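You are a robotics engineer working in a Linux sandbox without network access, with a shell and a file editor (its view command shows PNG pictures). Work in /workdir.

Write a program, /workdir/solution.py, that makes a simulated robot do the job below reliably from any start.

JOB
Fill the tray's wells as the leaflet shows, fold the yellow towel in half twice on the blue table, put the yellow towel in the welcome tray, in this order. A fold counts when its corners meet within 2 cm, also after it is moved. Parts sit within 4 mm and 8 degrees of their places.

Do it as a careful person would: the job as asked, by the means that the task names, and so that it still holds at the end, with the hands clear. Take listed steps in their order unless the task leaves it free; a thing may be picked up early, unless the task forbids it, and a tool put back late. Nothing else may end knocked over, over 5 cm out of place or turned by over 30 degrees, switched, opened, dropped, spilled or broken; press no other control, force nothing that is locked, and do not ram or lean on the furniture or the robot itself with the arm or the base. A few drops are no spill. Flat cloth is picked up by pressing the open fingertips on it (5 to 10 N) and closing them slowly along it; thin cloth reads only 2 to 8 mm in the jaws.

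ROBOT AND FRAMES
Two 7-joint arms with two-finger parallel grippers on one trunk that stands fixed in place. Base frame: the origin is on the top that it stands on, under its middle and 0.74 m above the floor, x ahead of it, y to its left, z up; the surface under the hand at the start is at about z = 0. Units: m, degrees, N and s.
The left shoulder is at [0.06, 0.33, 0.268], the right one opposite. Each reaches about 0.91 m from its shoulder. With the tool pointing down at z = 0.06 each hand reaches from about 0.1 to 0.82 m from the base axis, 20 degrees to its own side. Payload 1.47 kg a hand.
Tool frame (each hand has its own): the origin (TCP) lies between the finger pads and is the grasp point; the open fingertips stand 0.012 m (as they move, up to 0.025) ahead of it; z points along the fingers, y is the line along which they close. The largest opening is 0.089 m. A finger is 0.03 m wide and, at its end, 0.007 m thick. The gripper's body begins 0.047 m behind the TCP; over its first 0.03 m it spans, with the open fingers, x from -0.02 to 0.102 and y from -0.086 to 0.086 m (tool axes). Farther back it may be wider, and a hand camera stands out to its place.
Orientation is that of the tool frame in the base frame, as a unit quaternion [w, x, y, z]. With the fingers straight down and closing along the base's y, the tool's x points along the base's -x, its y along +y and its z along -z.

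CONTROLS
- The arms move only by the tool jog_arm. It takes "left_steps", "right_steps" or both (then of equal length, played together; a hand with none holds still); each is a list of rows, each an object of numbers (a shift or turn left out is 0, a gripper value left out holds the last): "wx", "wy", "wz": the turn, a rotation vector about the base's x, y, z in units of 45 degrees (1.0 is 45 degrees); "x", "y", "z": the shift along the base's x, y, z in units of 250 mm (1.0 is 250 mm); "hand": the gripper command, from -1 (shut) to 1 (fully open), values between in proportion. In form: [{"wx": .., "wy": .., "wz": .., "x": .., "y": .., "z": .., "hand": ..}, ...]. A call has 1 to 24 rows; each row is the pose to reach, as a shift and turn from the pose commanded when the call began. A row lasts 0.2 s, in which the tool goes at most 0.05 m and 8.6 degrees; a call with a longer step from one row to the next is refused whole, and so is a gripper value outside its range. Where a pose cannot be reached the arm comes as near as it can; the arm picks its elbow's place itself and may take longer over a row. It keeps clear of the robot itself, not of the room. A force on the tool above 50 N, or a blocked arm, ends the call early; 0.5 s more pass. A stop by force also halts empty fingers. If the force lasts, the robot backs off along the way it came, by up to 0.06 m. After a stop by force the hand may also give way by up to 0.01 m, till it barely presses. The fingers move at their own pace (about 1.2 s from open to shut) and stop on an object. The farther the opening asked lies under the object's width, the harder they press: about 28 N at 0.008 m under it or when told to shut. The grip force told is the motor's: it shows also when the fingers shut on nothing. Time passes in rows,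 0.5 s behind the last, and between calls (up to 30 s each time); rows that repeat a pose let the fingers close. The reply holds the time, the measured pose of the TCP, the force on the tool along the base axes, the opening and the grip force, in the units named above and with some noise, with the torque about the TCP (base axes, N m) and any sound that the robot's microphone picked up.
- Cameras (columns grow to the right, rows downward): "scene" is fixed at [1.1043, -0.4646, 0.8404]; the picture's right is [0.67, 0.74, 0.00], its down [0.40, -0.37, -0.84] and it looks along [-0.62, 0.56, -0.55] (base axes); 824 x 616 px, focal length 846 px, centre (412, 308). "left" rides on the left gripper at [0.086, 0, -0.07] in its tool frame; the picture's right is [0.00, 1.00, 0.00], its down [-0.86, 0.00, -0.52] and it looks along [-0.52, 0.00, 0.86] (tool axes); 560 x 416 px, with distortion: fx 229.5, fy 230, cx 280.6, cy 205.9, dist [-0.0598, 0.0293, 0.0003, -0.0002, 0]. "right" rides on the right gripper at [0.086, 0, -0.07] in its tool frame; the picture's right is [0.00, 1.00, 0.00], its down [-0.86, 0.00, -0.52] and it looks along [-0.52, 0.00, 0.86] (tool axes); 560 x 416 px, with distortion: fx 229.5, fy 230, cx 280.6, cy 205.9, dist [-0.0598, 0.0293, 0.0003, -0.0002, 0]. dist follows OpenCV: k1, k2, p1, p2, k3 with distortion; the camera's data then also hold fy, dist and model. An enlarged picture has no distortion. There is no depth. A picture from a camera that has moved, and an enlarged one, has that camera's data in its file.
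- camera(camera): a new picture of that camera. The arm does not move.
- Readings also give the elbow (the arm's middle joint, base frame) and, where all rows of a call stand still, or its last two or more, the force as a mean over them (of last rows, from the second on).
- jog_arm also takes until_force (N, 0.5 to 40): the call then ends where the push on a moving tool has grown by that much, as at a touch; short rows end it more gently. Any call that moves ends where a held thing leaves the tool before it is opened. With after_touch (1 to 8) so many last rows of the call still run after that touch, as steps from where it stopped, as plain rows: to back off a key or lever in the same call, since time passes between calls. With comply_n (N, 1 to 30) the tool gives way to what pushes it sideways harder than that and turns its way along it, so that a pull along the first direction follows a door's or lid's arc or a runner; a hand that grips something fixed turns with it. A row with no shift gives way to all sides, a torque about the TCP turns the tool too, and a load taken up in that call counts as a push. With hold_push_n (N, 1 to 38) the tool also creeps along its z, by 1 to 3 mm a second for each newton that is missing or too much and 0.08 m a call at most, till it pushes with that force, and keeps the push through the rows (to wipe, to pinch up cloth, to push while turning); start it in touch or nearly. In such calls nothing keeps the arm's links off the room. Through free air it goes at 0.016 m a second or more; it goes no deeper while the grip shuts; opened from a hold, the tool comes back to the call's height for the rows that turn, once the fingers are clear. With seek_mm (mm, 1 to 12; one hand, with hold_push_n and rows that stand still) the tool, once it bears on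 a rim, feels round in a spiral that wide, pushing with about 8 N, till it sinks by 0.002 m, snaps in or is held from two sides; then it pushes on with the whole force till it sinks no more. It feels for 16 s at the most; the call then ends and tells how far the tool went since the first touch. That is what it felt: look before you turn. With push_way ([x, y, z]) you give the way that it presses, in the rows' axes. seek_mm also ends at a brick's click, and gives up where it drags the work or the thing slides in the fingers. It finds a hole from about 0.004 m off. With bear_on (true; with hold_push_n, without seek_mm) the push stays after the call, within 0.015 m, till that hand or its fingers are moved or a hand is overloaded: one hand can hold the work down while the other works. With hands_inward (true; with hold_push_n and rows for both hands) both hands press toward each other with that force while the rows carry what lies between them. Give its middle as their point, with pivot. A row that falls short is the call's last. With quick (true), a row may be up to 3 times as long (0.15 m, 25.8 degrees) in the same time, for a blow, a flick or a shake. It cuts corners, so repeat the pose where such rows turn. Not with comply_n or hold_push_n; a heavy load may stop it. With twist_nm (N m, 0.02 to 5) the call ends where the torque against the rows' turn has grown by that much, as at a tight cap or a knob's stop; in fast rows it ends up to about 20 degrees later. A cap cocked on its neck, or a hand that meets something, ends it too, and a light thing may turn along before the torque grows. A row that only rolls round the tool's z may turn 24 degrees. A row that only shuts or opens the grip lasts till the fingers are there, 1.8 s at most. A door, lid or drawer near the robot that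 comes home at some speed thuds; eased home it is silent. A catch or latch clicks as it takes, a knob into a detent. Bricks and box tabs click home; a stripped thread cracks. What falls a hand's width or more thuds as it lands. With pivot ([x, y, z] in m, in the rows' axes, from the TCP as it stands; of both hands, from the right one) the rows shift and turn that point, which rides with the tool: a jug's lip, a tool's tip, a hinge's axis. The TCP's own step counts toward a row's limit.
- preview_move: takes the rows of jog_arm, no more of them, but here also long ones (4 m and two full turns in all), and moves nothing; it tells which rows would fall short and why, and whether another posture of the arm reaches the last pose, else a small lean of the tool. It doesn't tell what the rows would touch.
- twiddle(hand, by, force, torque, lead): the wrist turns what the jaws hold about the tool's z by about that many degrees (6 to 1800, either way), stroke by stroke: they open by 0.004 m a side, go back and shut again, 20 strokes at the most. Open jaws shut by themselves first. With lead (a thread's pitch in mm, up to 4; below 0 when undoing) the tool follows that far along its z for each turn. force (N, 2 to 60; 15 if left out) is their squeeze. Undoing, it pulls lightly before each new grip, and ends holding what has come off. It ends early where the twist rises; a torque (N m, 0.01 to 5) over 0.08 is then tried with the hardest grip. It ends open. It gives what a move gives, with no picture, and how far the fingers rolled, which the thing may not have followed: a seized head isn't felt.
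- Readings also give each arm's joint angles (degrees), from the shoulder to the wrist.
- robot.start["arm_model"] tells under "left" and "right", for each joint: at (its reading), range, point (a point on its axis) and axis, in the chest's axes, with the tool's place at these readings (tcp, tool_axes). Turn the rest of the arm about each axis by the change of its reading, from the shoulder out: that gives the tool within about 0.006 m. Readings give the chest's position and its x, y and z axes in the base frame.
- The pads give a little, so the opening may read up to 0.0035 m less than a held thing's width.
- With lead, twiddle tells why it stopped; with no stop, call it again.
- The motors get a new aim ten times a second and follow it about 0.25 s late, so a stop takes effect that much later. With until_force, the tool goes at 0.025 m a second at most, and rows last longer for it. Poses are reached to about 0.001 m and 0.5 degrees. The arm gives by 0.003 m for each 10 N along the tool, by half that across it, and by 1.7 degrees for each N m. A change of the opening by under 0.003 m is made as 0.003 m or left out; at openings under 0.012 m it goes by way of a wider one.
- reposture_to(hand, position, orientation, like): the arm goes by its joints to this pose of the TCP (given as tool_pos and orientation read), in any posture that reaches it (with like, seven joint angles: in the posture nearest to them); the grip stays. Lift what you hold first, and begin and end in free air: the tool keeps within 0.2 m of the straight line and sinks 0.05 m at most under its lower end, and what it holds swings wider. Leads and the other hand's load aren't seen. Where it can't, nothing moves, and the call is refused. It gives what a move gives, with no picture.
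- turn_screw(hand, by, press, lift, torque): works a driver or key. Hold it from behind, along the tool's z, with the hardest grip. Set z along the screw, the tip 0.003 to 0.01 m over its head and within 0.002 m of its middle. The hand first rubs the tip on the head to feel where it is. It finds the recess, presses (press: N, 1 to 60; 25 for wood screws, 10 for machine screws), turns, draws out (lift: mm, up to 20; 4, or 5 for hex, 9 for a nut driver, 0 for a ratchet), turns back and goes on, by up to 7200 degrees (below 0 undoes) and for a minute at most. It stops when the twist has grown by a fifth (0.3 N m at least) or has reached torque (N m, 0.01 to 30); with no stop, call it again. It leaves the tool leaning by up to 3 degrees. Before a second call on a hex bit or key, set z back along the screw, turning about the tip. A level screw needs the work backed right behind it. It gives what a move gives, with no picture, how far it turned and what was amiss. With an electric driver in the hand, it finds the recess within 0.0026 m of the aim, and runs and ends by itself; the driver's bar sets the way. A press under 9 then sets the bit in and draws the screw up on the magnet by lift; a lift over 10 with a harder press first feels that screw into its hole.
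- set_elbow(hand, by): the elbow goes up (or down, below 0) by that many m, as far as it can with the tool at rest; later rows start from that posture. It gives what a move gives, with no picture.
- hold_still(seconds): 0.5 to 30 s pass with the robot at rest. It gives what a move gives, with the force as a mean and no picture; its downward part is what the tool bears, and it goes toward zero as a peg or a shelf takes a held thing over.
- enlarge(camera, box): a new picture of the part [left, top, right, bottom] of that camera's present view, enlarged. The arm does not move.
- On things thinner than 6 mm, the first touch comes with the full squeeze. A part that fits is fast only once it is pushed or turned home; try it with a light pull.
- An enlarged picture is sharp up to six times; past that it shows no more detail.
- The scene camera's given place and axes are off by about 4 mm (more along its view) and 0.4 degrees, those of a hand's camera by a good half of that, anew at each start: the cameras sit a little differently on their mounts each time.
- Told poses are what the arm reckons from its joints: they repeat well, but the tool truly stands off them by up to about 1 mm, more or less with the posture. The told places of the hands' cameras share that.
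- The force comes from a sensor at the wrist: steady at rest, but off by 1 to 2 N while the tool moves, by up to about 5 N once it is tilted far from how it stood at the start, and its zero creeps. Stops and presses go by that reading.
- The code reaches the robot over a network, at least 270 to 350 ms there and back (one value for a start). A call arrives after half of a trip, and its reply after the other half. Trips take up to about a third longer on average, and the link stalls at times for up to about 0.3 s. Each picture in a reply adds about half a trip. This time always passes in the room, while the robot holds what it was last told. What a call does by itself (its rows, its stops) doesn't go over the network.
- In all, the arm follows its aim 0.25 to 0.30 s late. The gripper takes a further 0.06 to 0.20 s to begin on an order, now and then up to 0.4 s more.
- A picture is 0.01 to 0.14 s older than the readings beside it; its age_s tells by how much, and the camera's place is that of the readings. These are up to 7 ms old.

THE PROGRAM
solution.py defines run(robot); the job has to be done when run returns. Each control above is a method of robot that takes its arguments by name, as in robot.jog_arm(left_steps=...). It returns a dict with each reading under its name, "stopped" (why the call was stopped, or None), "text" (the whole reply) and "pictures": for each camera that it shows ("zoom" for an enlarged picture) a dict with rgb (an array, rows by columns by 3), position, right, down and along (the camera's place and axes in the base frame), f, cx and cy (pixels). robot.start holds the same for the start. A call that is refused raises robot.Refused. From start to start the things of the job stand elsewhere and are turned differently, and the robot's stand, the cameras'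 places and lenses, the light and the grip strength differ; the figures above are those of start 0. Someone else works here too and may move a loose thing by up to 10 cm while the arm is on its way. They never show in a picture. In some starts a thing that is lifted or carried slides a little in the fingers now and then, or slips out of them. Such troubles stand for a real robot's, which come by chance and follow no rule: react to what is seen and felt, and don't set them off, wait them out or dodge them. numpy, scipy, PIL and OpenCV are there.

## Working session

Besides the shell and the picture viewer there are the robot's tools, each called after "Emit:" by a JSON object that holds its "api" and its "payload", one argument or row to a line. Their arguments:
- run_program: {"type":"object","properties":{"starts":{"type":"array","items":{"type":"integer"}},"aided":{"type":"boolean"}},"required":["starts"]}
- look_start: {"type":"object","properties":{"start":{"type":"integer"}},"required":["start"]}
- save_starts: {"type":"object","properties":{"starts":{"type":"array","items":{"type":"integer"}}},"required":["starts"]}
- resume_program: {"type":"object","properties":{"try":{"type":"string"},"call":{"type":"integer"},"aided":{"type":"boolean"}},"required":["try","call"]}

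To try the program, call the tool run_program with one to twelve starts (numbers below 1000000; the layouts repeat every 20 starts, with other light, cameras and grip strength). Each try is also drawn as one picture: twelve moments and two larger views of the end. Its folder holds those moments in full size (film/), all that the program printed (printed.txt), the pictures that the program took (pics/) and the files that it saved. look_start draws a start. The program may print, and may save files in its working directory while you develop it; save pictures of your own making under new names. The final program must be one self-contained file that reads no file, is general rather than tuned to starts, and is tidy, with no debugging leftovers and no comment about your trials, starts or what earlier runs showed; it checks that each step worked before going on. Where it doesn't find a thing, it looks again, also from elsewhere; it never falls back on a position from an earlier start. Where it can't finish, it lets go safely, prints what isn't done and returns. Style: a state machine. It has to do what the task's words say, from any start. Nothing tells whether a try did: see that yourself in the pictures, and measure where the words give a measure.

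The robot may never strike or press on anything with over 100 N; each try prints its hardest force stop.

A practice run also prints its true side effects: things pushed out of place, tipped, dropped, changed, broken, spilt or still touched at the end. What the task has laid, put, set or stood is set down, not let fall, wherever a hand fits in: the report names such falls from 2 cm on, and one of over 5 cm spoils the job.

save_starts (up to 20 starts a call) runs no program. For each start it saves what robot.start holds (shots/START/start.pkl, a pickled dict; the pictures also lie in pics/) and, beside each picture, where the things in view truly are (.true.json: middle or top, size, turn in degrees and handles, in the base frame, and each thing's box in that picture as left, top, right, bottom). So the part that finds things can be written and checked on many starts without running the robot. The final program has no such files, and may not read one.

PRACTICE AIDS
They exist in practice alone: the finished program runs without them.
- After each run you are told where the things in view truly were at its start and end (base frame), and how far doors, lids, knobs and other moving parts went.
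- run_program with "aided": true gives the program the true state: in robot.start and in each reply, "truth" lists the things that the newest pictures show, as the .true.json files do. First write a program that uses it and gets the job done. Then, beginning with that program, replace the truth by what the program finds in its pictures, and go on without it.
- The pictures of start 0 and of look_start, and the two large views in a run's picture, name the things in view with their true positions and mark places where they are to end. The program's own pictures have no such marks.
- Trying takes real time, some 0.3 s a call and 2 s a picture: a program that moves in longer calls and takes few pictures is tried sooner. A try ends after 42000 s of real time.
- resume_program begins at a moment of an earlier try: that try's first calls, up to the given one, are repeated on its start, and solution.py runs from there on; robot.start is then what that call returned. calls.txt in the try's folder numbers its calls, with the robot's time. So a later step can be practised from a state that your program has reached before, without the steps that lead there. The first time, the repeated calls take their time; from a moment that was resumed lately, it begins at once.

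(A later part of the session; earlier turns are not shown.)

View /workdir/view/a.jpg

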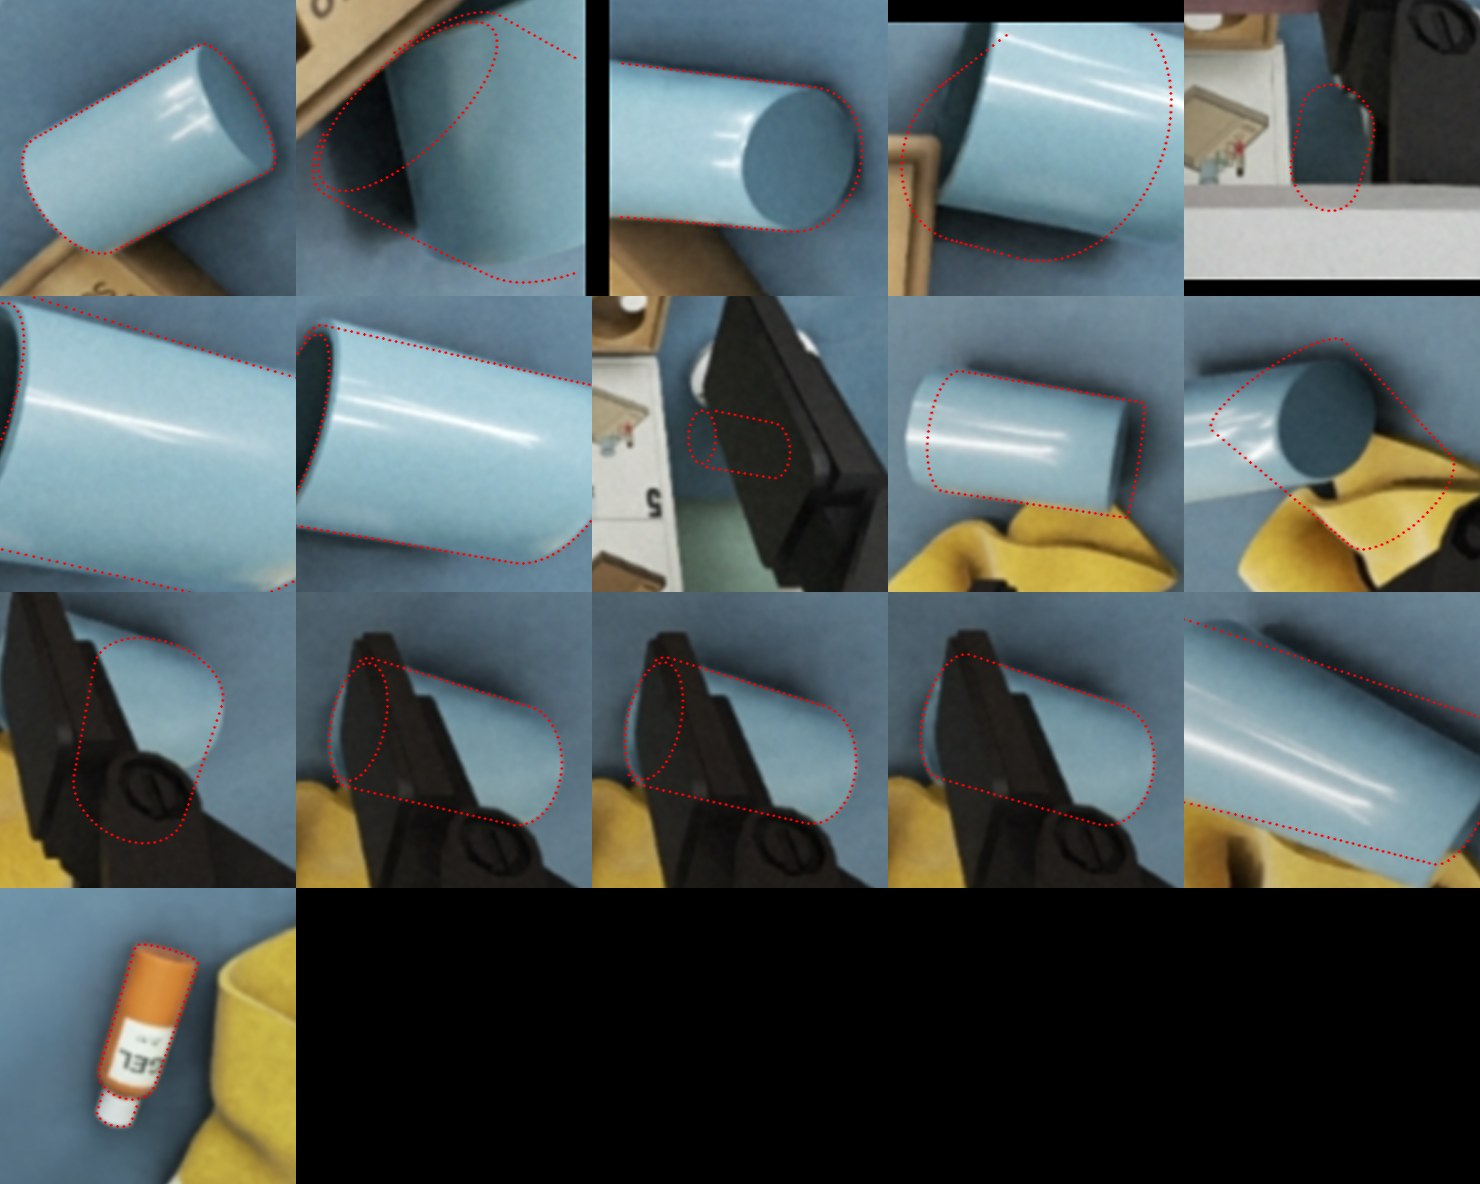

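```bash
cd /workdir/dev; wc -l *.py; cat p1_motion.py
```

```text
    40 dat.py
    34 dbg.py
    29 kin.py
    99 lib0.py
    14 mm.py
    10 mont.py
   442 p1_motion.py
   143 p2_view.py
    95 p3_things.py
   154 p3b_fit.py
   198 p3c_find.py
   136 p4_plan.py
    10 t1.py
    39 t10.py
    35 t11.py
    10 t12.py
     8 t13.py
    45 t14.py
    24 t15.py
     9 t16.py
    13 t17.py
    11 t18.py
    11 t19.py
    28 t2.py
    17 t20.py
    17 t21.py
    26 t22.py
    14 t23.py
    14 t24.py
    10 t3.py
    20 t4.py
    28 t5.py
     6 t6.py
    18 t7.py
    24 t8.py
    20 t9.py
    18 tl.py
    21 x1.py
    56 x2.py
    35 x3.py
    34 x4.py
    19 x5.py
    18 x6.py
    23 x7.py
    17 x8.py
  2092 total
import copy
import itertools
from collections import namedtuple

import cv2
import numpy as np
from scipy import ndimage
from scipy.optimize import least_squares
from scipy.spatial import ConvexHull
from scipy.spatial.transform import Rotation

# ----------------------------------------------------------------------------
# Geometry
# ----------------------------------------------------------------------------

HANDS = ("left", "right")
OTHER = {"left": "right", "right": "left"}
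SIDE = {"left": 1.0, "right": -1.0}
SHOULDER = {"left": np.array([0.06, 0.33]), "right": np.array([0.06, -0.33])}
FULL_OPENING = 0.089
ELBOW_MIN_X = -0.03          # farther back, the elbow would meet the wall
UP = np.array([0.0, 0.0, 1.0])

Pose = namedtuple("Pose", "p R")


class Setback(Exception):
    """A step did not work; the state machine looks again and retries."""


class OutOfReach(Setback):
    """An arm cannot make a move."""


def wrap(angle, period=360.0):
    return (angle + period / 2) % period - period / 2


def heading(v):
    return float(np.degrees(np.arctan2(v[1], v[0])))


def direction(angle):
    return np.array([np.cos(np.radians(angle)), np.sin(np.radians(angle))])


def unit(v):
    return np.asarray(v, float) / max(np.linalg.norm(v), 1e-12)


def at(xy, z):
    return np.array([xy[0], xy[1], z], float)


def turn(vector):
    """Rotation matrix of a rotation vector in degrees."""
    return Rotation.from_rotvec(vector, degrees=True).as_matrix()


def turn_between(R0, R1):
    """Rotation vector (degrees) that takes orientation R0 to R1."""
    return Rotation.from_matrix(R1 @ R0.T).as_rotvec(degrees=True)


def downward(yaw, pitch=0.0, roll=0.0):
    """Fingers down, the camera side (tool x) toward yaw; pitch swings the tips to that side."""
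    c, s = direction(yaw)
    level = np.array([[c, s, 0.0], [s, -c, 0.0], [0.0, 0.0, -1.0]])
    return level @ turn([0.0, pitch, 0.0]) @ turn([roll, 0.0, 0.0])


def compose(a, b):
    return Pose(a.p + a.R @ b.p, a.R @ b.R)


def inverse(a):
    return Pose(-a.R.T @ a.p, a.R.T)


def placed(pose, points):
    return pose.p + np.asarray(points) @ pose.R.T


def standing(p, yaw):
    return Pose(np.asarray(p, float), turn([0.0, 0.0, yaw]))


def raised(pose, by):
    return Pose(pose.p + by * UP, pose.R)


def azimuth(hand, p):
    return heading(np.asarray(p)[:2] - SHOULDER[hand])


def tip_reach(opening):
    """How far the fingertips stand ahead of the TCP at this opening."""
    sine = -0.151 + opening / 0.11
    return 0.025 - 0.055 * (0.9885 - np.sqrt(1 - sine ** 2))


def rows_between(a, b, step):
    angle = np.linalg.norm(turn_between(a.R, b.R))
    return max(1, int(np.ceil(max(np.linalg.norm(b.p - a.p) / step, angle / 7.5))))


def line(a, b, step=0.04, rows=None):
    """Poses along the straight way from a to b, without a."""
    rows = rows or rows_between(a, b, step)
    spin = turn_between(a.R, b.R)
    return [Pose(a.p + (b.p - a.p) * k / rows, turn(spin * k / rows) @ a.R) for k in range(1, rows + 1)]


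def polyline(poses, step=0.04):
    return [pose for a, b in zip(poses, poses[1:]) for pose in line(a, b, step)]


def arc(hand, a, b, wide=False):
    """A way from a to b round the shoulder that never winds the wrist past its stop.

    It keeps back from the table's front, unless it is to go wide round the arm's base.
    """
    def polar(pose):
        lean = Rotation.align_vectors([pose.R[:, 2]], [-UP])[0]
        angle = azimuth(hand, pose.p)
        wrist = wrap(heading(lean.inv().apply(pose.R[:, 0])) - angle)
        radius = np.linalg.norm(pose.p[:2] - SHOULDER[hand])
        return np.array([angle, radius, pose.p[2], wrist, *lean.as_rotvec(degrees=True)])

    first, last = polar(a), polar(b)
    swing = abs(last[0] - first[0])

    def pose_at(u):
        c = first + (last - first) * u
        radius = c[1] + max(0.0, (0.42 if wide else 0.33) - c[1]) * min(1.0, 4 * u, 4 * (1 - u)) * (swing > 25.0 or wide)
        if not wide:
            radius = min(radius, (max(a.p[0], b.p[0], 0.39) - SHOULDER[hand][0]) / max(direction(c[0])[0], 0.1))
        return Pose(at(SHOULDER[hand] + radius * direction(c[0]), c[2]), turn(c[4:]) @ downward(c[0] + c[3]))

    fine = [pose_at(u) for u in np.linspace(0, 1, 41)]
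    effort = [max(np.linalg.norm(n.p - m.p) / 0.045, np.linalg.norm(turn_between(m.R, n.R)) / 7.5, 1e-6)
              for m, n in zip(fine, fine[1:])]
    total = np.concatenate([[0.0], np.cumsum(effort)])
    marks = np.linspace(0, total[-1], int(np.ceil(total[-1])) + 1)[1:]
    return [pose_at(u) for u in np.interp(marks, total, np.linspace(0, 1, 41))]


def staging(hand, pose):
    """A free pose on the way to or from this one, where the arm can change its posture."""
    angle = azimuth(hand, pose.p)
    free = SIDE[hand] * np.clip(SIDE[hand] * angle, -25.0, 45.0)
    return Pose(at(SHOULDER[hand] + 0.44 * direction(free), max(pose.p[2], 0.26)), turn([0.0, 0.0, free - angle]) @ pose.R)


def way_in(hand, path):
    free = staging(hand, path[0])
    return [free] + arc(hand, free, path[0]) + path[1:]


# ----------------------------------------------------------------------------
# Arms
# ----------------------------------------------------------------------------

# Balls (x, y, z, radius; tool frame) that cover the gripper's body, its camera and the wrist.
HAND_BALLS = np.array([[0.0, 0.0, -0.085, 0.04], [0.0, 0.0, -0.14, 0.047], [0.0, 0.0, -0.2, 0.048],
                       [0.0, 0.0, -0.255, 0.052], [0.078, 0.0, -0.072, 0.026], [-0.038, 0.0, -0.11, 0.028],
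                       [0.0, 0.052, -0.062, 0.024], [0.0, -0.052, -0.062, 0.024]])


def pillar_gaps(points, pillars):
    """Distances of points from upright cylinders (x, y, radius, top) that stand on the table."""
    across = np.linalg.norm(points[..., None, :2] - pillars[:, :2], axis=-1) - pillars[:, 2]
    above = points[..., None, 2] - pillars[:, 3]
    return np.where(above > 0, np.hypot(np.maximum(across, 0.0), above), across).min(-1)


def furniture_gaps(points):
    """Distances of points from the table, the wall, the arms' bases, the camera post and the leaflet."""
    x, y, z = np.moveaxis(points, -1, 0)
    feet = np.array([[0.02, 0.0, 0.043, 0.1], [*SHOULDER["left"], 0.052, 0.32], [*SHOULDER["right"], 0.052, 0.32],
                     [*SHOULDER["left"], 0.066, 0.012], [*SHOULDER["right"], 0.066, 0.012]])
    post = np.hypot(x - 0.018 + 0.16 * z, y) - 0.017
    leaflet = np.maximum(0.834 * (x - 0.047) + 0.551 * z, 0.39 - y)
    return np.min([z, x + 0.17, pillar_gaps(points, feet), post, leaflet], 0)


class ArmModel:
    """Foresees an arm's joints along a path, for many postures at once."""

    def __init__(self, hand, model, chest):
        self.hand = hand
        self.zero = np.array(model["at"])
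        self.limits = np.array(model["range"])
        self.points = np.array(model["point"]) + chest
        self.axes = np.array([unit(axis) for axis in model["axis"]])
        self.tcp = np.array(model["tcp"]) + chest
        self.tool = Rotation.from_matrix(np.array(model["tool_axes"]).T).as_matrix()
        self.cross = np.array([np.cross(np.eye(3), axis) for axis in self.axes])
        self.neighbour = None    # the balls that cover the other arm

    def forward(self, q):
        """Joint points, joint axes, TCP and tool orientation for postures q (n by 7)."""
        angles = np.radians(q - self.zero)[:, :, None, None]
        spins = np.eye(3) + np.sin(angles) * self.cross + (1 - np.cos(angles)) * (self.cross @ self.cross)
        R, shift = np.tile(np.eye(3), (len(q), 1, 1)), np.zeros((len(q), 3))
        points, axes = [], []
        for j in range(7):
            points.append(R @ self.points[j] + shift)
            axes.append(R @ self.axes[j])
            R = R @ spins[:, j]
            shift = points[-1] - R @ self.points[j]
        return np.stack(points, 1), np.stack(axes, 1), R @ self.tcp + shift, R @ self.tool

    def solve(self, q, pose, rounds=2, keep_first=False):
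        """Least joint motion from q toward the pose, as the arm itself moves; also the miss."""
        q = q.copy()
        for done in range(rounds + 1):
            points, axes, tcp, R = self.forward(q)
            error = np.hstack([pose.p - tcp, Rotation.from_matrix(pose.R @ R.transpose(0, 2, 1)).as_rotvec()])
            if done == rounds:
                return q, np.linalg.norm(error * [1, 1, 1, 0.1, 0.1, 0.1], axis=1)
            Jt = np.concatenate([np.cross(axes, tcp[:, None] - points), axes], 2)
            if keep_first:
                Jt[:, 0] = 0.0
            gram = Jt.transpose(0, 2, 1) @ Jt + 1e-6 * np.eye(6)
            step = np.degrees(Jt @ np.linalg.solve(gram, error[..., None]))[..., 0]
            q += step / np.maximum(1.0, np.abs(step).max(1, keepdims=True) / 25.0)

    def balls(self, q):
        """Centres and radii of balls that cover the hand, the forearm and the upper arm, and the elbow."""
        points, axes, tcp, R = self.forward(q)
        shoulder, elbow, wrist = points[:, None, 1], points[:, None, 3], points[:, None, 5]
        centres = [tcp[:, None] + HAND_BALLS[:, :3] @ R.transpose(0, 2, 1),
                   wrist + SIDE[self.hand] * np.arange(0.0, 0.31, 0.06)[:, None] * axes[:, None, 4],
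                   elbow + np.linspace(0.0, 0.8, 5)[:, None] * (shoulder - elbow),
                   shoulder + np.array([[-0.05], [0.05]]) * axes[:, None, 1]]
        return np.hstack(centres), np.concatenate([HAND_BALLS[:, 3], [0.058] * 6, [0.07] * 7]), points

    def margin(self, q):
        """Room (m) left to the furniture, the other arm and the joint stops; below 0 there is none."""
        centres, radii, points = self.balls(q)
        elbow, lower = points[:, 3], slice(0, len(HAND_BALLS) + 6)
        room = 2 * (furniture_gaps(centres[:, lower]) - radii[lower]).min(1) - 0.012
        others, other_radii = self.neighbour
        apart = (np.linalg.norm(centres[:, :, None] - others, axis=3) - radii[:, None] - other_radii).min((1, 2))
        wall = np.minimum(elbow[:, 0] - ELBOW_MIN_X, points[:, 2, 0] - ELBOW_MIN_X + 0.04)
        post = np.hypot(elbow[:, 0] - 0.02 + 0.16 * elbow[:, 2], elbow[:, 1]) - 0.085
        stops = np.minimum(q - self.limits[:, 0], self.limits[:, 1] - q).min(1)
        stretch = q[:, 3] - 32.0
        height = elbow[:, 2] - np.where(elbow[:, 1] > 0.4, 0.38, 0.28)
        return np.min([room, apart - 0.005, wall, post, height, (stops - 1.5) * 0.004, stretch * 0.002], 0)

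    def postures(self, pose):
        """Elbow-up postures that reach the pose, with the elbow swung to various sides."""
        sign = -SIDE[self.hand]
        toward = azimuth(self.hand, pose.p - 0.25 * pose.R[:, 2])
        swings = np.arange(-105.0, 106.0, 15.0)
        q = np.zeros((len(swings), 7))
        q[:] = [0.0, -15.0, 0.0, 115.0, 0.0, 70.0, -sign * wrap(heading(pose.R[:, 1]) + 90.0 - toward)]
        q[:, 0], q[:, 2] = sign * (toward + swings), -sign * swings * 0.8
        q, miss = self.solve(q, pose, rounds=14, keep_first=True)
        q[:, 6] = wrap(q[:, 6])
        return q[(miss < 0.001) & (self.margin(q) > 0) & (np.abs(q[:, 4]) < 120) & (q[:, 5] > 5)]

    def trace(self, q, path):
        """The postures at the end of a jogged path and the least margin on the way."""
        margin = np.full(len(q), 1.0)
        for pose in path:
            q, miss = self.solve(q, pose)
            margin = np.minimum(margin, np.where(miss < 0.004, self.margin(q), -1.0))
        return q, margin

    def good_postures(self, path, near):
        """The postures at path[0] from which the rest can be jogged, the safest first."""
        q = self.postures(path[0])
        if not len(q):
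            return q
        margin = np.minimum(self.margin(q), self.trace(q, path[1:])[1])
        merit = np.minimum(margin, 0.04) - 5e-5 * np.abs(q - near).sum(1) - 1e-4 * np.abs(q[:, 4])
        return q[[k for k in np.argsort(-merit) if margin[k] > 0]]

    def joint_route(self, q0, q1):
        """Postures to pass on a joint move from q0 to q1 that stays high and off the wall, or None."""
        allowed = min(0.0, self.margin(q0[None])[0]) - 0.004
        sign = -SIDE[self.hand]
        toward = np.mean([azimuth(self.hand, p) for p in self.forward(np.array([q0, q1]))[2]])
        stretched = np.array([sign * toward, 12.0, 0.0, 95.0, 0.0, 73.0, (q0[6] + q1[6]) / 2])
        for stops in ([q0, q1], [q0, stretched, q1]):
            route = []
            for a, b in zip(stops, stops[1:]):
                q = np.linspace(a, b, 17)
                tcp = self.forward(q)[2]
                if self.margin(q).min() < allowed or tcp[:, 2].min() < 0.19:
                    break
                wide = np.linalg.norm(tcp - np.linspace(tcp[0], tcp[-1], 17), axis=1).max() > 0.15
                route += [q[8], b] if wide or tcp[:, 2].min() < tcp[[0, -1], 2].min() - 0.03 else [b]
            else:
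                return np.array(route)
        return None


class Body:
    """The robot's controls, in base-frame poses and openings."""

    def __init__(self, robot):
        self.robot = robot
        self.state = robot.start
        chest = np.array(robot.start["chest position"])
        self.arms = {hand: ArmModel(hand, robot.start["arm_model"][hand], chest) for hand in HANDS}
        self.side_by_side = False    # while the hands move together, only the other arm's shoulder is in the way

    def arm(self, hand):
        """The hand's arm model, with the other arm where it is now."""
        centres, radii, _ = self.arms[OTHER[hand]].balls(self.joints(OTHER[hand])[None])
        some = slice(-2, None) if self.side_by_side else slice(None)
        self.arms[hand].neighbour = centres[0, some], radii[some]
        return self.arms[hand]

    def call(self, control, **arguments):
        try:
            reply = getattr(self.robot, control)(**arguments)
        except self.robot.Refused as refusal:
            raise Setback(f"{control} was refused: {refusal}") from None
        if "left_tool_pos" in reply:
            self.state = reply
        return reply

    def pose(self, hand):
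        w, x, y, z = self.state[hand + "_orientation"]
        return Pose(np.array(self.state[hand + "_tool_pos"]), Rotation.from_quat([x, y, z, w]).as_matrix())

    def joints(self, hand):
        return np.array(self.state[hand + "_joint angles"])

    def opening(self, hand):
        return self.state[hand + "_opening"]

    def grip_force(self, hand):
        return self.state[hand + "_grasp_force"]

    def force(self, hand):
        return np.array(self.state[hand + "_ft_force"])

    def rows(self, hand, path, opening=None):
        here, rows = self.pose(hand), []
        for pose in path:
            values = np.concatenate([(pose.p - here.p) / 0.25, turn_between(here.R, pose.R) / 45.0])
            rows.append(dict(zip(("x", "y", "z", "wx", "wy", "wz"), values.tolist())))
            if opening is not None:
                rows[-1]["hand"] = self.grip_value(opening)
        return rows

    @staticmethod
    def grip_value(opening):
        return float(np.clip(2 * opening / FULL_OPENING - 1, -1, 1))

    def jog(self, paths, opening=None, **options):
        """Plays the hands' paths together. True if an until_force touch ended them."""
        length = max(len(path) for path in paths.values())
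        paths = {hand: path + path[-1:] * (length - len(path)) for hand, path in paths.items()}
        for first in range(0, length, 23):
            steps = {}
            for hand, path in paths.items():
                part = path[first:first + 23]
                lead_in = line(self.pose(hand), part[0], step=0.049)[:-1]
                steps[hand + "_steps"] = self.rows(hand, lead_in[:1] + part, opening)
            longest = max(map(len, steps.values()))
            steps = {key: rows + rows[-1:] * (longest - len(rows)) for key, rows in steps.items()}
            stopped = self.call("jog_arm", **steps, **options)["stopped"]
            if stopped and "until_force" in options and "as was asked" in stopped:
                return True
            if stopped:
                raise Setback(stopped.split(";")[0])
            for hand, path in paths.items():
                if np.linalg.norm(self.pose(hand).p - path[first:first + 23][-1].p) > 0.012:
                    raise OutOfReach(f"the {hand} hand fell short of its aim")
        return False

    def move(self, targets, opening=None, step=0.04, **options):
        """Straight moves of one or both hands that end together."""
        rows = max(rows_between(self.pose(hand), pose, step) for hand, pose in targets.items())
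        paths = {hand: line(self.pose(hand), pose, rows=rows) for hand, pose in targets.items()}
        return self.jog(paths, opening, **options)

    def shifted(self, hand, shift):
        here = self.pose(hand)
        return Pose(here.p + shift, here.R)

    def grip(self, hands, opening):
        self.call("jog_arm", **{hand + "_steps": [{"hand": self.grip_value(opening)}] for hand in hands})

    def can_do(self, hand, path):
        """Whether the arm can come in to path[0] and jog the rest in one posture."""
        return len(self.arm(hand).good_postures(way_in(hand, path), self.joints(hand))) > 0

    def can_jog(self, hand, path, ask=True):
        """Whether the arm can jog this path from its present posture."""
        arm, q = self.arm(hand), self.joints(hand)[None]
        if arm.trace(q, path)[1][0] < min(0.0, arm.margin(q)[0] - 0.003):
            return False
        if not ask or self.side_by_side:
            return True
        some = [path[k] for k in np.unique(np.linspace(0, len(path) - 1, 24).round().astype(int))]
        reply = self.call("preview_move", **{hand + "_steps": self.rows(hand, some)})
        return "fall short" not in reply["text"]

    def route(self, hand, plan):
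        """A path to plan[0] that leaves the arm fit for the rest of the plan; it may change its posture first."""
        for wide in (False, True):
            path = arc(hand, self.pose(hand), plan[0], wide)
            if self.can_jog(hand, path + plan):
                return path
        way = way_in(hand, plan)
        goals = self.arm(hand).good_postures(way, self.joints(hand))
        for goal in goals[:3]:
            self.reposture(hand, goal)
            if self.can_jog(hand, way):
                return way[:len(way) - len(plan) + 1]
        raise OutOfReach(f"the {hand} arm has no safe way there")

    def travel(self, plans, opening=None):
        """Takes each hand through free air to plan[0], in a posture fit for the rest of its plan."""
        self.jog({hand: self.route(hand, plan) for hand, plan in plans.items()}, opening)

    def reposture(self, hand, goal):
        """Goes by the joints to this posture, from a free place."""
        here = self.pose(hand)
        free = staging(hand, here)
        if np.linalg.norm(here.p - free.p) > 0.1 or here.p[2] < 0.2:
            outward = arc(hand, here, free)
            self.jog({hand: outward[:max([1] + [n for n in range(1, len(outward) + 1)
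                                                if self.can_jog(hand, outward[:n], ask=False)])]})
        arm = self.arm(hand)
        route = arm.joint_route(self.joints(hand), goal)
        if route is None:
            return
        _, _, tcps, turns = arm.forward(route)
        for q, p, R in zip(route, tcps, turns):
            x, y, z, w = Rotation.from_matrix(R).as_quat().tolist()
            reply = self.call("reposture_to", hand=hand, position=p.tolist(), orientation=[w, x, y, z], like=q.tolist())
            if reply["stopped"]:
                raise Setback(reply["stopped"].split(";")[0])
```

```bash
cd /workdir/dev; cat p2_view.py p3_things.py p3b_fit.py
```

```text
from p1_motion import *
#<
# ----------------------------------------------------------------------------
# Pictures
# ----------------------------------------------------------------------------

TABLE_FRONT = 0.51
CAMERA_IN_TOOL = np.array([0.086, 0.0, -0.07])


class Grid:
    """A raster on a level plane: columns along u, rows along v (u turned left)."""

    def __init__(self, middle, size, cell, angle=0.0):
        self.cell = cell
        self.axes = np.array([direction(angle), direction(angle + 90.0)])
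        self.shape = (int(size[1] / cell) + 1, int(size[0] / cell) + 1)
        self.origin = np.asarray(middle, float)[:2] - (np.array(self.shape[::-1]) - 1) * cell / 2 @ self.axes

    def to_xy(self, cells):
        return self.origin + np.asarray(cells, float) * self.cell @ self.axes

    def to_cell(self, xy):
        return (np.asarray(xy, float)[..., :2] - self.origin) @ self.axes.T / self.cell

    def points(self, z):
        xy = self.to_xy(np.stack(np.meshgrid(np.arange(self.shape[1]), np.arange(self.shape[0])), -1))
        return np.dstack([xy, np.full(self.shape, z)])

    def read(self, raster, xy):
        cells = self.to_cell(xy)
        return ndimage.map_coordinates(raster.astype(np.float32), [cells[..., 1], cells[..., 0]], order=1)


class View:
    """A picture with its camera. Colours are told relative to the table's blue."""

    def __init__(self, picture, mount=None, table_colour=None):
        self.told_position = np.array(picture["position"], float)
        told = np.array([picture["right"], picture["down"], picture["along"]], float)
        self.told_axes = Rotation.from_matrix(told).as_matrix()
        self.focal = np.array([picture["f"], picture.get("fy", picture["f"])])
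        self.centre = np.array([picture["cx"], picture["cy"]])
        self.dist = picture.get("dist")
        self.remount(np.zeros(6) if mount is None else mount)
        self.rgb = cv2.GaussianBlur(picture["rgb"].astype(np.float32), (0, 0), 0.7) + 4.0
        self.size = np.array(self.rgb.shape[1::-1])
        self.table_colour = self.find_table_colour() if table_colour is None else table_colour
        self.shades = (self.rgb / self.table_colour.mean()).astype(np.float32)
        red, green, blue = np.moveaxis(np.log(self.rgb / self.table_colour), 2, 0)
        # warmth, greenness and lightness; all three are 0 on the table
        self.tones = np.dstack([red - blue, green - (red + blue) / 2, (red + green + blue) / 3]).astype(np.float32)
        self.likeness = {}

    def colour(self, *names):
        """For each pixel, how well it fits any of these colours."""
        if names not in self.likeness:
            self.likeness[names] = np.max([COLOURS[name](*np.moveaxis(self.tones, 2, 0)) for name in names], 0)
        return self.likeness[names]

    def remount(self, mount):
        """Corrects the told camera place by a shift (m) and a turn (degrees) in its own axes."""
        self.position = self.told_position + mount[:3] @ self.told_axes
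        self.axes = turn(mount[3:]) @ self.told_axes

    def find_table_colour(self):
        spots = Grid((0.25, 0.25), (0.5, 1.2), 0.008).points(0.0).reshape(-1, 3)
        colours = self.sample(self.rgb, spots[self.sees(spots)])
        colours = colours[(colours[:, 2] > 1.1 * colours[:, 0]) & (colours[:, 2] > 50)]
        return np.median(colours, 0) if len(colours) > 20 else np.array([108.0, 131.0, 151.0])

    def project(self, points):
        local = (np.asarray(points, float) - self.position) @ self.axes.T
        plane = local[..., :2] / np.maximum(local[..., 2:], 1e-3)
        if self.dist is not None:
            k1, k2, p1, p2, k3 = self.dist
            x, y = plane[..., 0], plane[..., 1]
            r = np.minimum(x * x + y * y, 4.0)
            plane = np.stack([x * k + 2 * p1 * x * y + p2 * (r + 2 * x * x),
                              y * k + p1 * (r + 2 * y * y) + 2 * p2 * x * y], -1)
        return plane * self.focal + self.centre - 0.5

    def rays(self, pixels):
        plane = (np.asarray(pixels, float) + 0.5 - self.centre) / self.focal
        if self.dist is not None:
            plane = cv2.undistortPoints(plane.reshape(-1, 1, 2), np.eye(3), np.array(self.dist, float)).reshape(plane.shape)
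        return np.concatenate([plane, np.ones(plane.shape[:-1] + (1,))], -1) @ self.axes

    def on_level(self, pixels, z):
        rays = self.rays(pixels)
        return self.position + rays * ((z - self.position[2]) / np.minimum(rays[..., 2:], -1e-3))

    def sees(self, points, border=2):
        pixels = self.project(points)
        ahead = (np.asarray(points) - self.position) @ self.axes[2] > 0.02
        return ahead & np.all((pixels >= border) & (pixels <= self.size - 1 - border), -1)

    @staticmethod
    def read(image, pixels):
        flat = np.clip(pixels, -1e4, 1e4).astype(np.float32).reshape(-1, 2)
        padded = np.zeros((-(-max(len(flat), 1) // 1024) * 1024, 2), np.float32)
        padded[:len(flat)] = flat
        values = cv2.remap(image, padded.reshape(-1, 1024, 2), None, cv2.INTER_LINEAR, borderMode=cv2.BORDER_REPLICATE)
        return values.reshape(len(padded), -1)[:len(flat)].reshape(pixels.shape[:-1] + image.shape[2:])

    def sample(self, image, points):
        return self.read(image, self.project(points))


def ramp(values, zero, one):
    return np.clip((values - zero) / (one - zero), 0.0, 1.0)


def band(values, low, high, soft):
    return ramp(values, low - soft, low) * ramp(values, high + soft, high)


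# How well a pixel's warmth w, greenness g and lightness l fit each colour, from 0 to 1.
COLOURS = {
    "blue": lambda w, g, l: ramp(w, 0.3, 0.2) * band(g - 0.3 * np.minimum(w, 0) + 0.05 * np.maximum(l, 0), 0.052, 0.2, 0.025),
    "hollow": lambda w, g, l: COLOURS["blue"](w, g, l) * ramp(l, 0.2, -0.1),
    "green": lambda w, g, l: ramp(g, 0.18, 0.27) * ramp(w, 0.75, 0.6),
    "orange": lambda w, g, l: ramp(w, 1.15, 1.35) * ramp(g, 0.18, 0.11),
    "pink": lambda w, g, l: ramp(g, -0.075, -0.115) * band(w, 0.38, 0.68, 0.12),
    "brown": lambda w, g, l: ramp(g, 0.0, -0.04) * band(w, 0.85, 1.3, 0.2) * ramp(l, 0.2, 0.0),
    "label": lambda w, g, l: band(g, -0.07, 0.03, 0.04) * band(w, 0.33, 0.6, 0.12),
    "white": lambda w, g, l: COLOURS["label"](w, g, l) * ramp(l, -0.5, 0.0),
    "oak": lambda w, g, l: band(w, 0.75, 1.6, 0.15) * band(g, -0.01, 0.11, 0.04),
    "yellow": lambda w, g, l: ramp(w, 0.6, 0.8) * ramp(g - 0.07 * w, 0.04, 0.08),
    "black": lambda w, g, l: ramp(l, -0.8, -1.0) * band(w, 0.1, 0.7, 0.1),
}


def disc(radius):
    return cv2.getStructuringElement(cv2.MORPH_ELLIPSE, (2 * int(radius) + 1,) * 2)


def largest_blob(mask):
    count, labels, stats, _ = cv2.connectedComponentsWithStats(mask.astype(np.uint8))
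    if count < 2:
        return np.zeros(mask.shape, bool)
    return labels == 1 + np.argmax(stats[1:, cv2.CC_STAT_AREA])
from p2_view import *
#<
# ----------------------------------------------------------------------------
# The parts and the tray
# ----------------------------------------------------------------------------

TRAY_HALF = np.array([0.15, 0.16])
TRAY_RIM, WELL_TOP, TRAY_FLOOR = 0.034, 0.030, 0.006
WELL_ROW = -0.104            # the wells' x in the tray's frame
BED_MIDDLE = 0.038           # the x of the towel's compartment


def lathe(profile):
    """Points of a body turned about z, from its (radius, z) profile in mm."""
    circle = direction(np.arange(0.0, 360.0, 7.5)).T
    return np.array([[*(radius * c), z] for radius, z in profile for c in circle]) / 1000


def bottle(radius, shoulder, neck, top, colour, cap_colour):
    """A bottle's body and cap, from its measures in mm."""
    body = [(radius, 0.0), (radius, shoulder), (0.7 * radius + 2.9, 0.4 * shoulder + 0.6 * neck), (9.6, neck)]
    return [(lathe(body), colour), (lathe([(9.1, neck), (9.1, top - 0.7), (8.4, top)]), cap_colour)]


def rounded_box(size, radius):
    """Points of a box with rounded edges that stands on z = 0, from its size in mm."""
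    ways = np.array([unit(way) for way in itertools.product((0, 1, 2), repeat=3) if any(way)])
    corner = np.array(size) / 2 - radius + radius * ways
    points = np.vstack([corner * signs for signs in itertools.product((-1, 1), repeat=3)])
    return (points + [0, 0, size[2] / 2]) / 1000


class Part:
    """A part's shape (convex pieces with their colours) and its well. Its origin is under its foot."""

    def __init__(self, name, pieces, grip_height, well_y, well_half, step):
        self.name, self.pieces, self.grip_height = name, pieces, grip_height
        self.well, self.well_half = np.array([WELL_ROW, well_y]), np.array(well_half)
        self.step = step         # it looks alike when turned by multiples of this angle
        self.points = np.vstack([points for points, _ in pieces])
        self.half = self.points.max(0)[:2]
        self.height = self.points[:, 2].max()
        self.is_round = step < 90
        self.middle = self.height / 2 * UP
        self.skin, self.normals, self.paints = self.sample_skin()

    def sample_skin(self):
        """Points all over the surface, their normals and the colours that each may have."""
        ways = Rotation.random(90, random_state=1).apply(UP) * [*self.half, self.height / 2]
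        faces = ConvexHull(self.points).equations
        along = ways @ faces[:, :3].T
        reach = np.where(along > 1e-9, -(faces[:, 3] + faces[:, :3] @ self.middle) / np.maximum(along, 1e-9), np.inf)
        skin, normals = self.middle + 0.9 * reach.min(1)[:, None] * ways, faces[reach.argmin(1), :3]
        (body, colour), (_, top_colour) = self.pieces[0], self.pieces[-1]
        paints = []
        for point, normal in zip(skin, normals):
            level = point[2] / body[:, 2].max()
            if level > 1 or normal[2] > 0.9:
                paints.append((top_colour,))
                point[:2] *= 0.75 if level > 1 else 1.0
            elif len(self.pieces) == 1 and abs(normal[1]) > 0.9 and level > 0.42 and abs(point[0]) < 0.018:
                paints.append(("label",))
            else:
                paints.append((colour, "label") if top_colour in ("white", "brown") and level > 0.35 else (colour,))
        return skin, normals, paints

    def width(self, across):
        return float(np.ptp(self.points @ across))

    def pillars(self, pose):
        """Upright cylinders that cover the part at this pose."""
        radius, spare = self.half[1], self.half[0] - self.half[1]
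        spots = placed(pose, [[x, 0.0, z] for x in {-spare, 0.0, spare} for z in np.linspace(0.1, 0.9, 4) * self.height])
        top = placed(pose, self.points)[:, 2].max()
        return np.array([[x, y, radius + 0.001, top] for x, y, _ in spots])


# In the leaflet's order.
PARTS = [
    Part("tumbler", [(lathe([(27.4, 0), (28.1, 84.6)]), "blue"), (lathe([(25.7, 84.7)]), "hollow")],
         0.062, 0.1156, (0.0285, 0.0285), 15),
    Part("shampoo", bottle(15.4, 53.4, 61.0, 77.2, "green", "white"), 0.054, 0.0487, (0.0165, 0.0165), 15),
    Part("gel", bottle(14.1, 60.6, 67.8, 84.2, "orange", "white"), 0.056, -0.0043, (0.0152, 0.0152), 15),
    Part("lotion", bottle(13.1, 67.5, 74.6, 91.2, "white", "brown"), 0.060, -0.0553, (0.014, 0.014), 15),
    Part("soap", [(rounded_box((48.4, 18.9, 61.3), 2.2), "pink")], 0.055, -0.1099, (0.0256, 0.0106), 180),
]


def seat(part, tray, spin=0.0):
    """The part's pose in its well."""
    return compose(tray, standing(at(part.well, TRAY_FLOOR), spin))


def is_upright(pose):
    return pose.R[2, 2] > 0.95
from p3_things import *
#<
# ----------------------------------------------------------------------------
# Fitting outlines to the edges in pictures
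# ----------------------------------------------------------------------------

def hulls(view, part, pose):
    """The outlines of a part's pieces as (model points, pixels), the nearest piece first."""
    outlines = []
    for points, _ in sorted(part.pieces, key=lambda piece: np.linalg.norm(placed(pose, piece[0].mean(0)) - view.position)):
        pixels = view.project(placed(pose, points)).astype(np.float32)
        order = cv2.convexHull(pixels, clockwise=False, returnPoints=False)[:, 0]
        outlines.append((points[order], pixels[order]))
    return outlines


def depth_inside(pixels, hull):
    """How far (px) each pixel lies inside a convex outline."""
    sides = np.roll(hull, -1, 0) - hull
    sides = sides / np.maximum(np.linalg.norm(sides, axis=1, keepdims=True), 1e-6)
    offsets = pixels[:, None] - hull
    return (sides[:, 0] * offsets[..., 1] - sides[:, 1] * offsets[..., 0]).min(1)


def beads(points, pixels, spacing):
    """Evenly spaced points of a closed outline, with their outward normals in the picture."""
    points, pixels = np.vstack([points, points[:1]]), np.vstack([pixels, pixels[:1]])
    way = np.concatenate([[0.0], np.cumsum(np.linalg.norm(np.diff(pixels, axis=0), axis=1))])
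    marks = np.linspace(0, way[-1], int(np.clip(way[-1] / spacing, 12, 160)), endpoint=False)
    sides = np.diff(pixels, axis=0)[np.searchsorted(way, marks, "right") - 1]
    normals = sides[:, ::-1] * [1, -1] / np.maximum(np.linalg.norm(sides, axis=1, keepdims=True), 1e-6)
    return np.stack([np.interp(marks, way, column) for column in points.T], 1), normals


def uncovered(view, pose, points, normals, covers):
    pixels = view.project(placed(pose, points))
    keep = view.sees(placed(pose, points), 3)
    for hull in covers:
        keep &= depth_inside(pixels, hull) < -1.5
    return points[keep], normals[keep]


def part_sketch(part):
    def sketch(view, pose):
        found, covers = [], []
        for points, pixels in hulls(view, part, pose):
            found.append(uncovered(view, pose, *beads(points, pixels, 2.5), covers))
            covers.append(pixels)
        return np.vstack([f[0] for f in found]), np.vstack([f[1] for f in found])
    return sketch


def well_rim(part):
    if part.is_round:
        flat = direction(np.arange(0.0, 360.0, 5.0)).T
    else:
        flat = np.array([[1, 1], [-1, 1], [-1, -1], [1, -1]])
    return np.hstack([part.well + flat * part.well_half, np.full((len(flat), 1), WELL_TOP)])


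def wells_sketch(parts, in_the_way=()):
    """The rims of these parts' wells, less what the (part, pose) pairs hide."""
    def sketch(view, pose):
        covers = [pixels for thing in in_the_way for _, pixels in hulls(view, *thing)]
        found = []
        for part in parts:
            rim = well_rim(part)[::-1]
            found.append(uncovered(view, pose, *beads(rim, view.project(placed(pose, rim)), 2.0), covers))
        return np.vstack([f[0] for f in found]), np.vstack([f[1] for f in found])
    return sketch


def find_edges(view, pixels, normals, reach, dark_inside):
    """Along each normal, the offset (px) and strength of the likeliest edge."""
    offsets = np.arange(-reach - 1.0, reach + 1.01, 0.5)
    profile = view.read(view.shades, pixels[:, None] + offsets[:, None] * normals[:, None])
    steps = profile[:, 2:] - profile[:, :-2]
    strength = np.maximum(steps.sum(2), 0.0) / 1.7 if dark_inside else np.linalg.norm(steps, axis=2)
    before, middle, after = strength[:, :-2], strength[:, 1:-1], strength[:, 2:]
    offsets = offsets[2:-2]
    merit = np.sqrt(middle) * ((middle >= before) & (middle > after)) * np.exp(-0.7 * (offsets / reach) ** 2)
    best = (np.arange(len(pixels)), merit.argmax(1))
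    bend = np.maximum(2 * middle[best] - before[best] - after[best], 1e-6)
    between = np.clip((after[best] - before[best]) / (2 * bend), -0.5, 0.5)
    return offsets[best[1]] + 0.5 * between, middle[best] * (merit[best] > 0)


def nudged(pose, change, axes, pivot):
    """The pose shifted (mm) along and turned (degrees) about the columns of `axes`."""
    R = turn(axes @ change[3:])
    return Pose(pivot + R @ (pose.p - pivot) + axes @ change[:3] / 1000, R @ pose.R)


def fit_outline(views, sketch, guess, slack, reaches, axes=np.eye(3), pivot=None, dark_inside=False):
    """Fits a pose to the edges. `slack` is how far (mm, degrees) it may be off along and about the axes.

    Returns the pose and the share of the outline that lies on an edge.
    """
    slack = np.array(slack, float)
    pivot = guess.p if pivot is None else pivot
    scaled, support = np.zeros(6), 0.0
    for reach in reaches:
        pose, matches = nudged(guess, scaled * slack, axes, pivot), []
        for view in views:
            points, normals = sketch(view, pose)
            if len(points) >= 6:
                pixels = view.project(placed(pose, points))
                px_per_mm = view.focal[0] / np.linalg.norm(placed(pose, points).mean(0) - view.position) / 1000
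                offsets, strength = find_edges(view, pixels, normals, max(2.0, np.round(reach * px_per_mm)), dark_inside)
                matches.append((view, points, normals, pixels + offsets[:, None] * normals, np.minimum(strength / 0.05, 1.0)))
        if not matches:
            return guess, 0.0

        def misses(u):
            moved = nudged(guess, u * slack, axes, pivot)
            return np.concatenate([((view.project(placed(moved, points)) - edges) * normals).sum(1)
                                   for view, points, normals, edges, _ in matches])

        trust = np.concatenate([match[4] for match in matches])
        tolerance = 0.4 + 0.25 * reach
        for _ in range(4):
            miss = misses(scaled)
            J = np.stack([(misses(scaled + 0.01 * e) - miss) / 0.01 for e in np.eye(6)], 1)
            weights = trust / (1 + (miss / tolerance) ** 2) ** 2
            scaled = scaled - np.linalg.solve(J.T @ (weights[:, None] * J) + np.eye(6), J.T @ (weights * miss) + scaled)
        support = float(np.mean(trust * (np.abs(misses(scaled)) < 1.0)))
    return nudged(guess, scaled * slack, axes, pivot), support


# The outline of an open fingertip as its hand's camera sees it: x, y beyond the pad's face, z (tool frame).
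FINGERTIP = np.array([[0.015, 0.0079, 0.002], [0.015, 0.0079, 0.012], [0.015, 0.002, 0.012],
                      [0.0135, 0.0, 0.0115], [-0.0135, 0.0, 0.0115], [-0.0135, 0.0, -0.02]])


def find_mount(view, tool, opening):
    """How far a hand's camera sits off its told place, from where it sees the open fingertips."""
    def sketch(view, pose):
        found = []
        for side in (1, -1):
            corners = ((FINGERTIP + [0.0, opening / 2 + 0.0004, 0.0]) * [1, side, 1])[::side]
            for a, b in zip(corners, corners[1:]):
                ends = view.project(placed(pose, [a, b]))
                count = int(np.linalg.norm(ends[1] - ends[0]) / 1.5)
                normal = unit(ends[1] - ends[0])[::-1] * [-1, 1]
                found += [(point, normal) for point in np.linspace(a, b, count + 2)[1:-1]]
        return tuple(map(np.array, zip(*found)))

    dimmed = copy.copy(view)
    dimmed.shades = np.minimum(view.shades, 0.6)
    fits = [fit_outline([dimmed], sketch, Pose(tool.p + tool.R @ start, tool.R), [4, 4, 4, 0.01, 0.01, 0.01],
                        (5, 3, 2, 1, 1), dark_inside=True)
            for start in ([0, 0, 0], [0.004, 0, 0], [-0.004, 0, 0], [0, 0.004, 0], [0, -0.004, 0], [0, 0, 0.005], [0, 0, -0.005])]
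    seen, support = max(fits, key=lambda fit: fit[1])
    return view.told_axes @ (tool.p - seen.p), support
```

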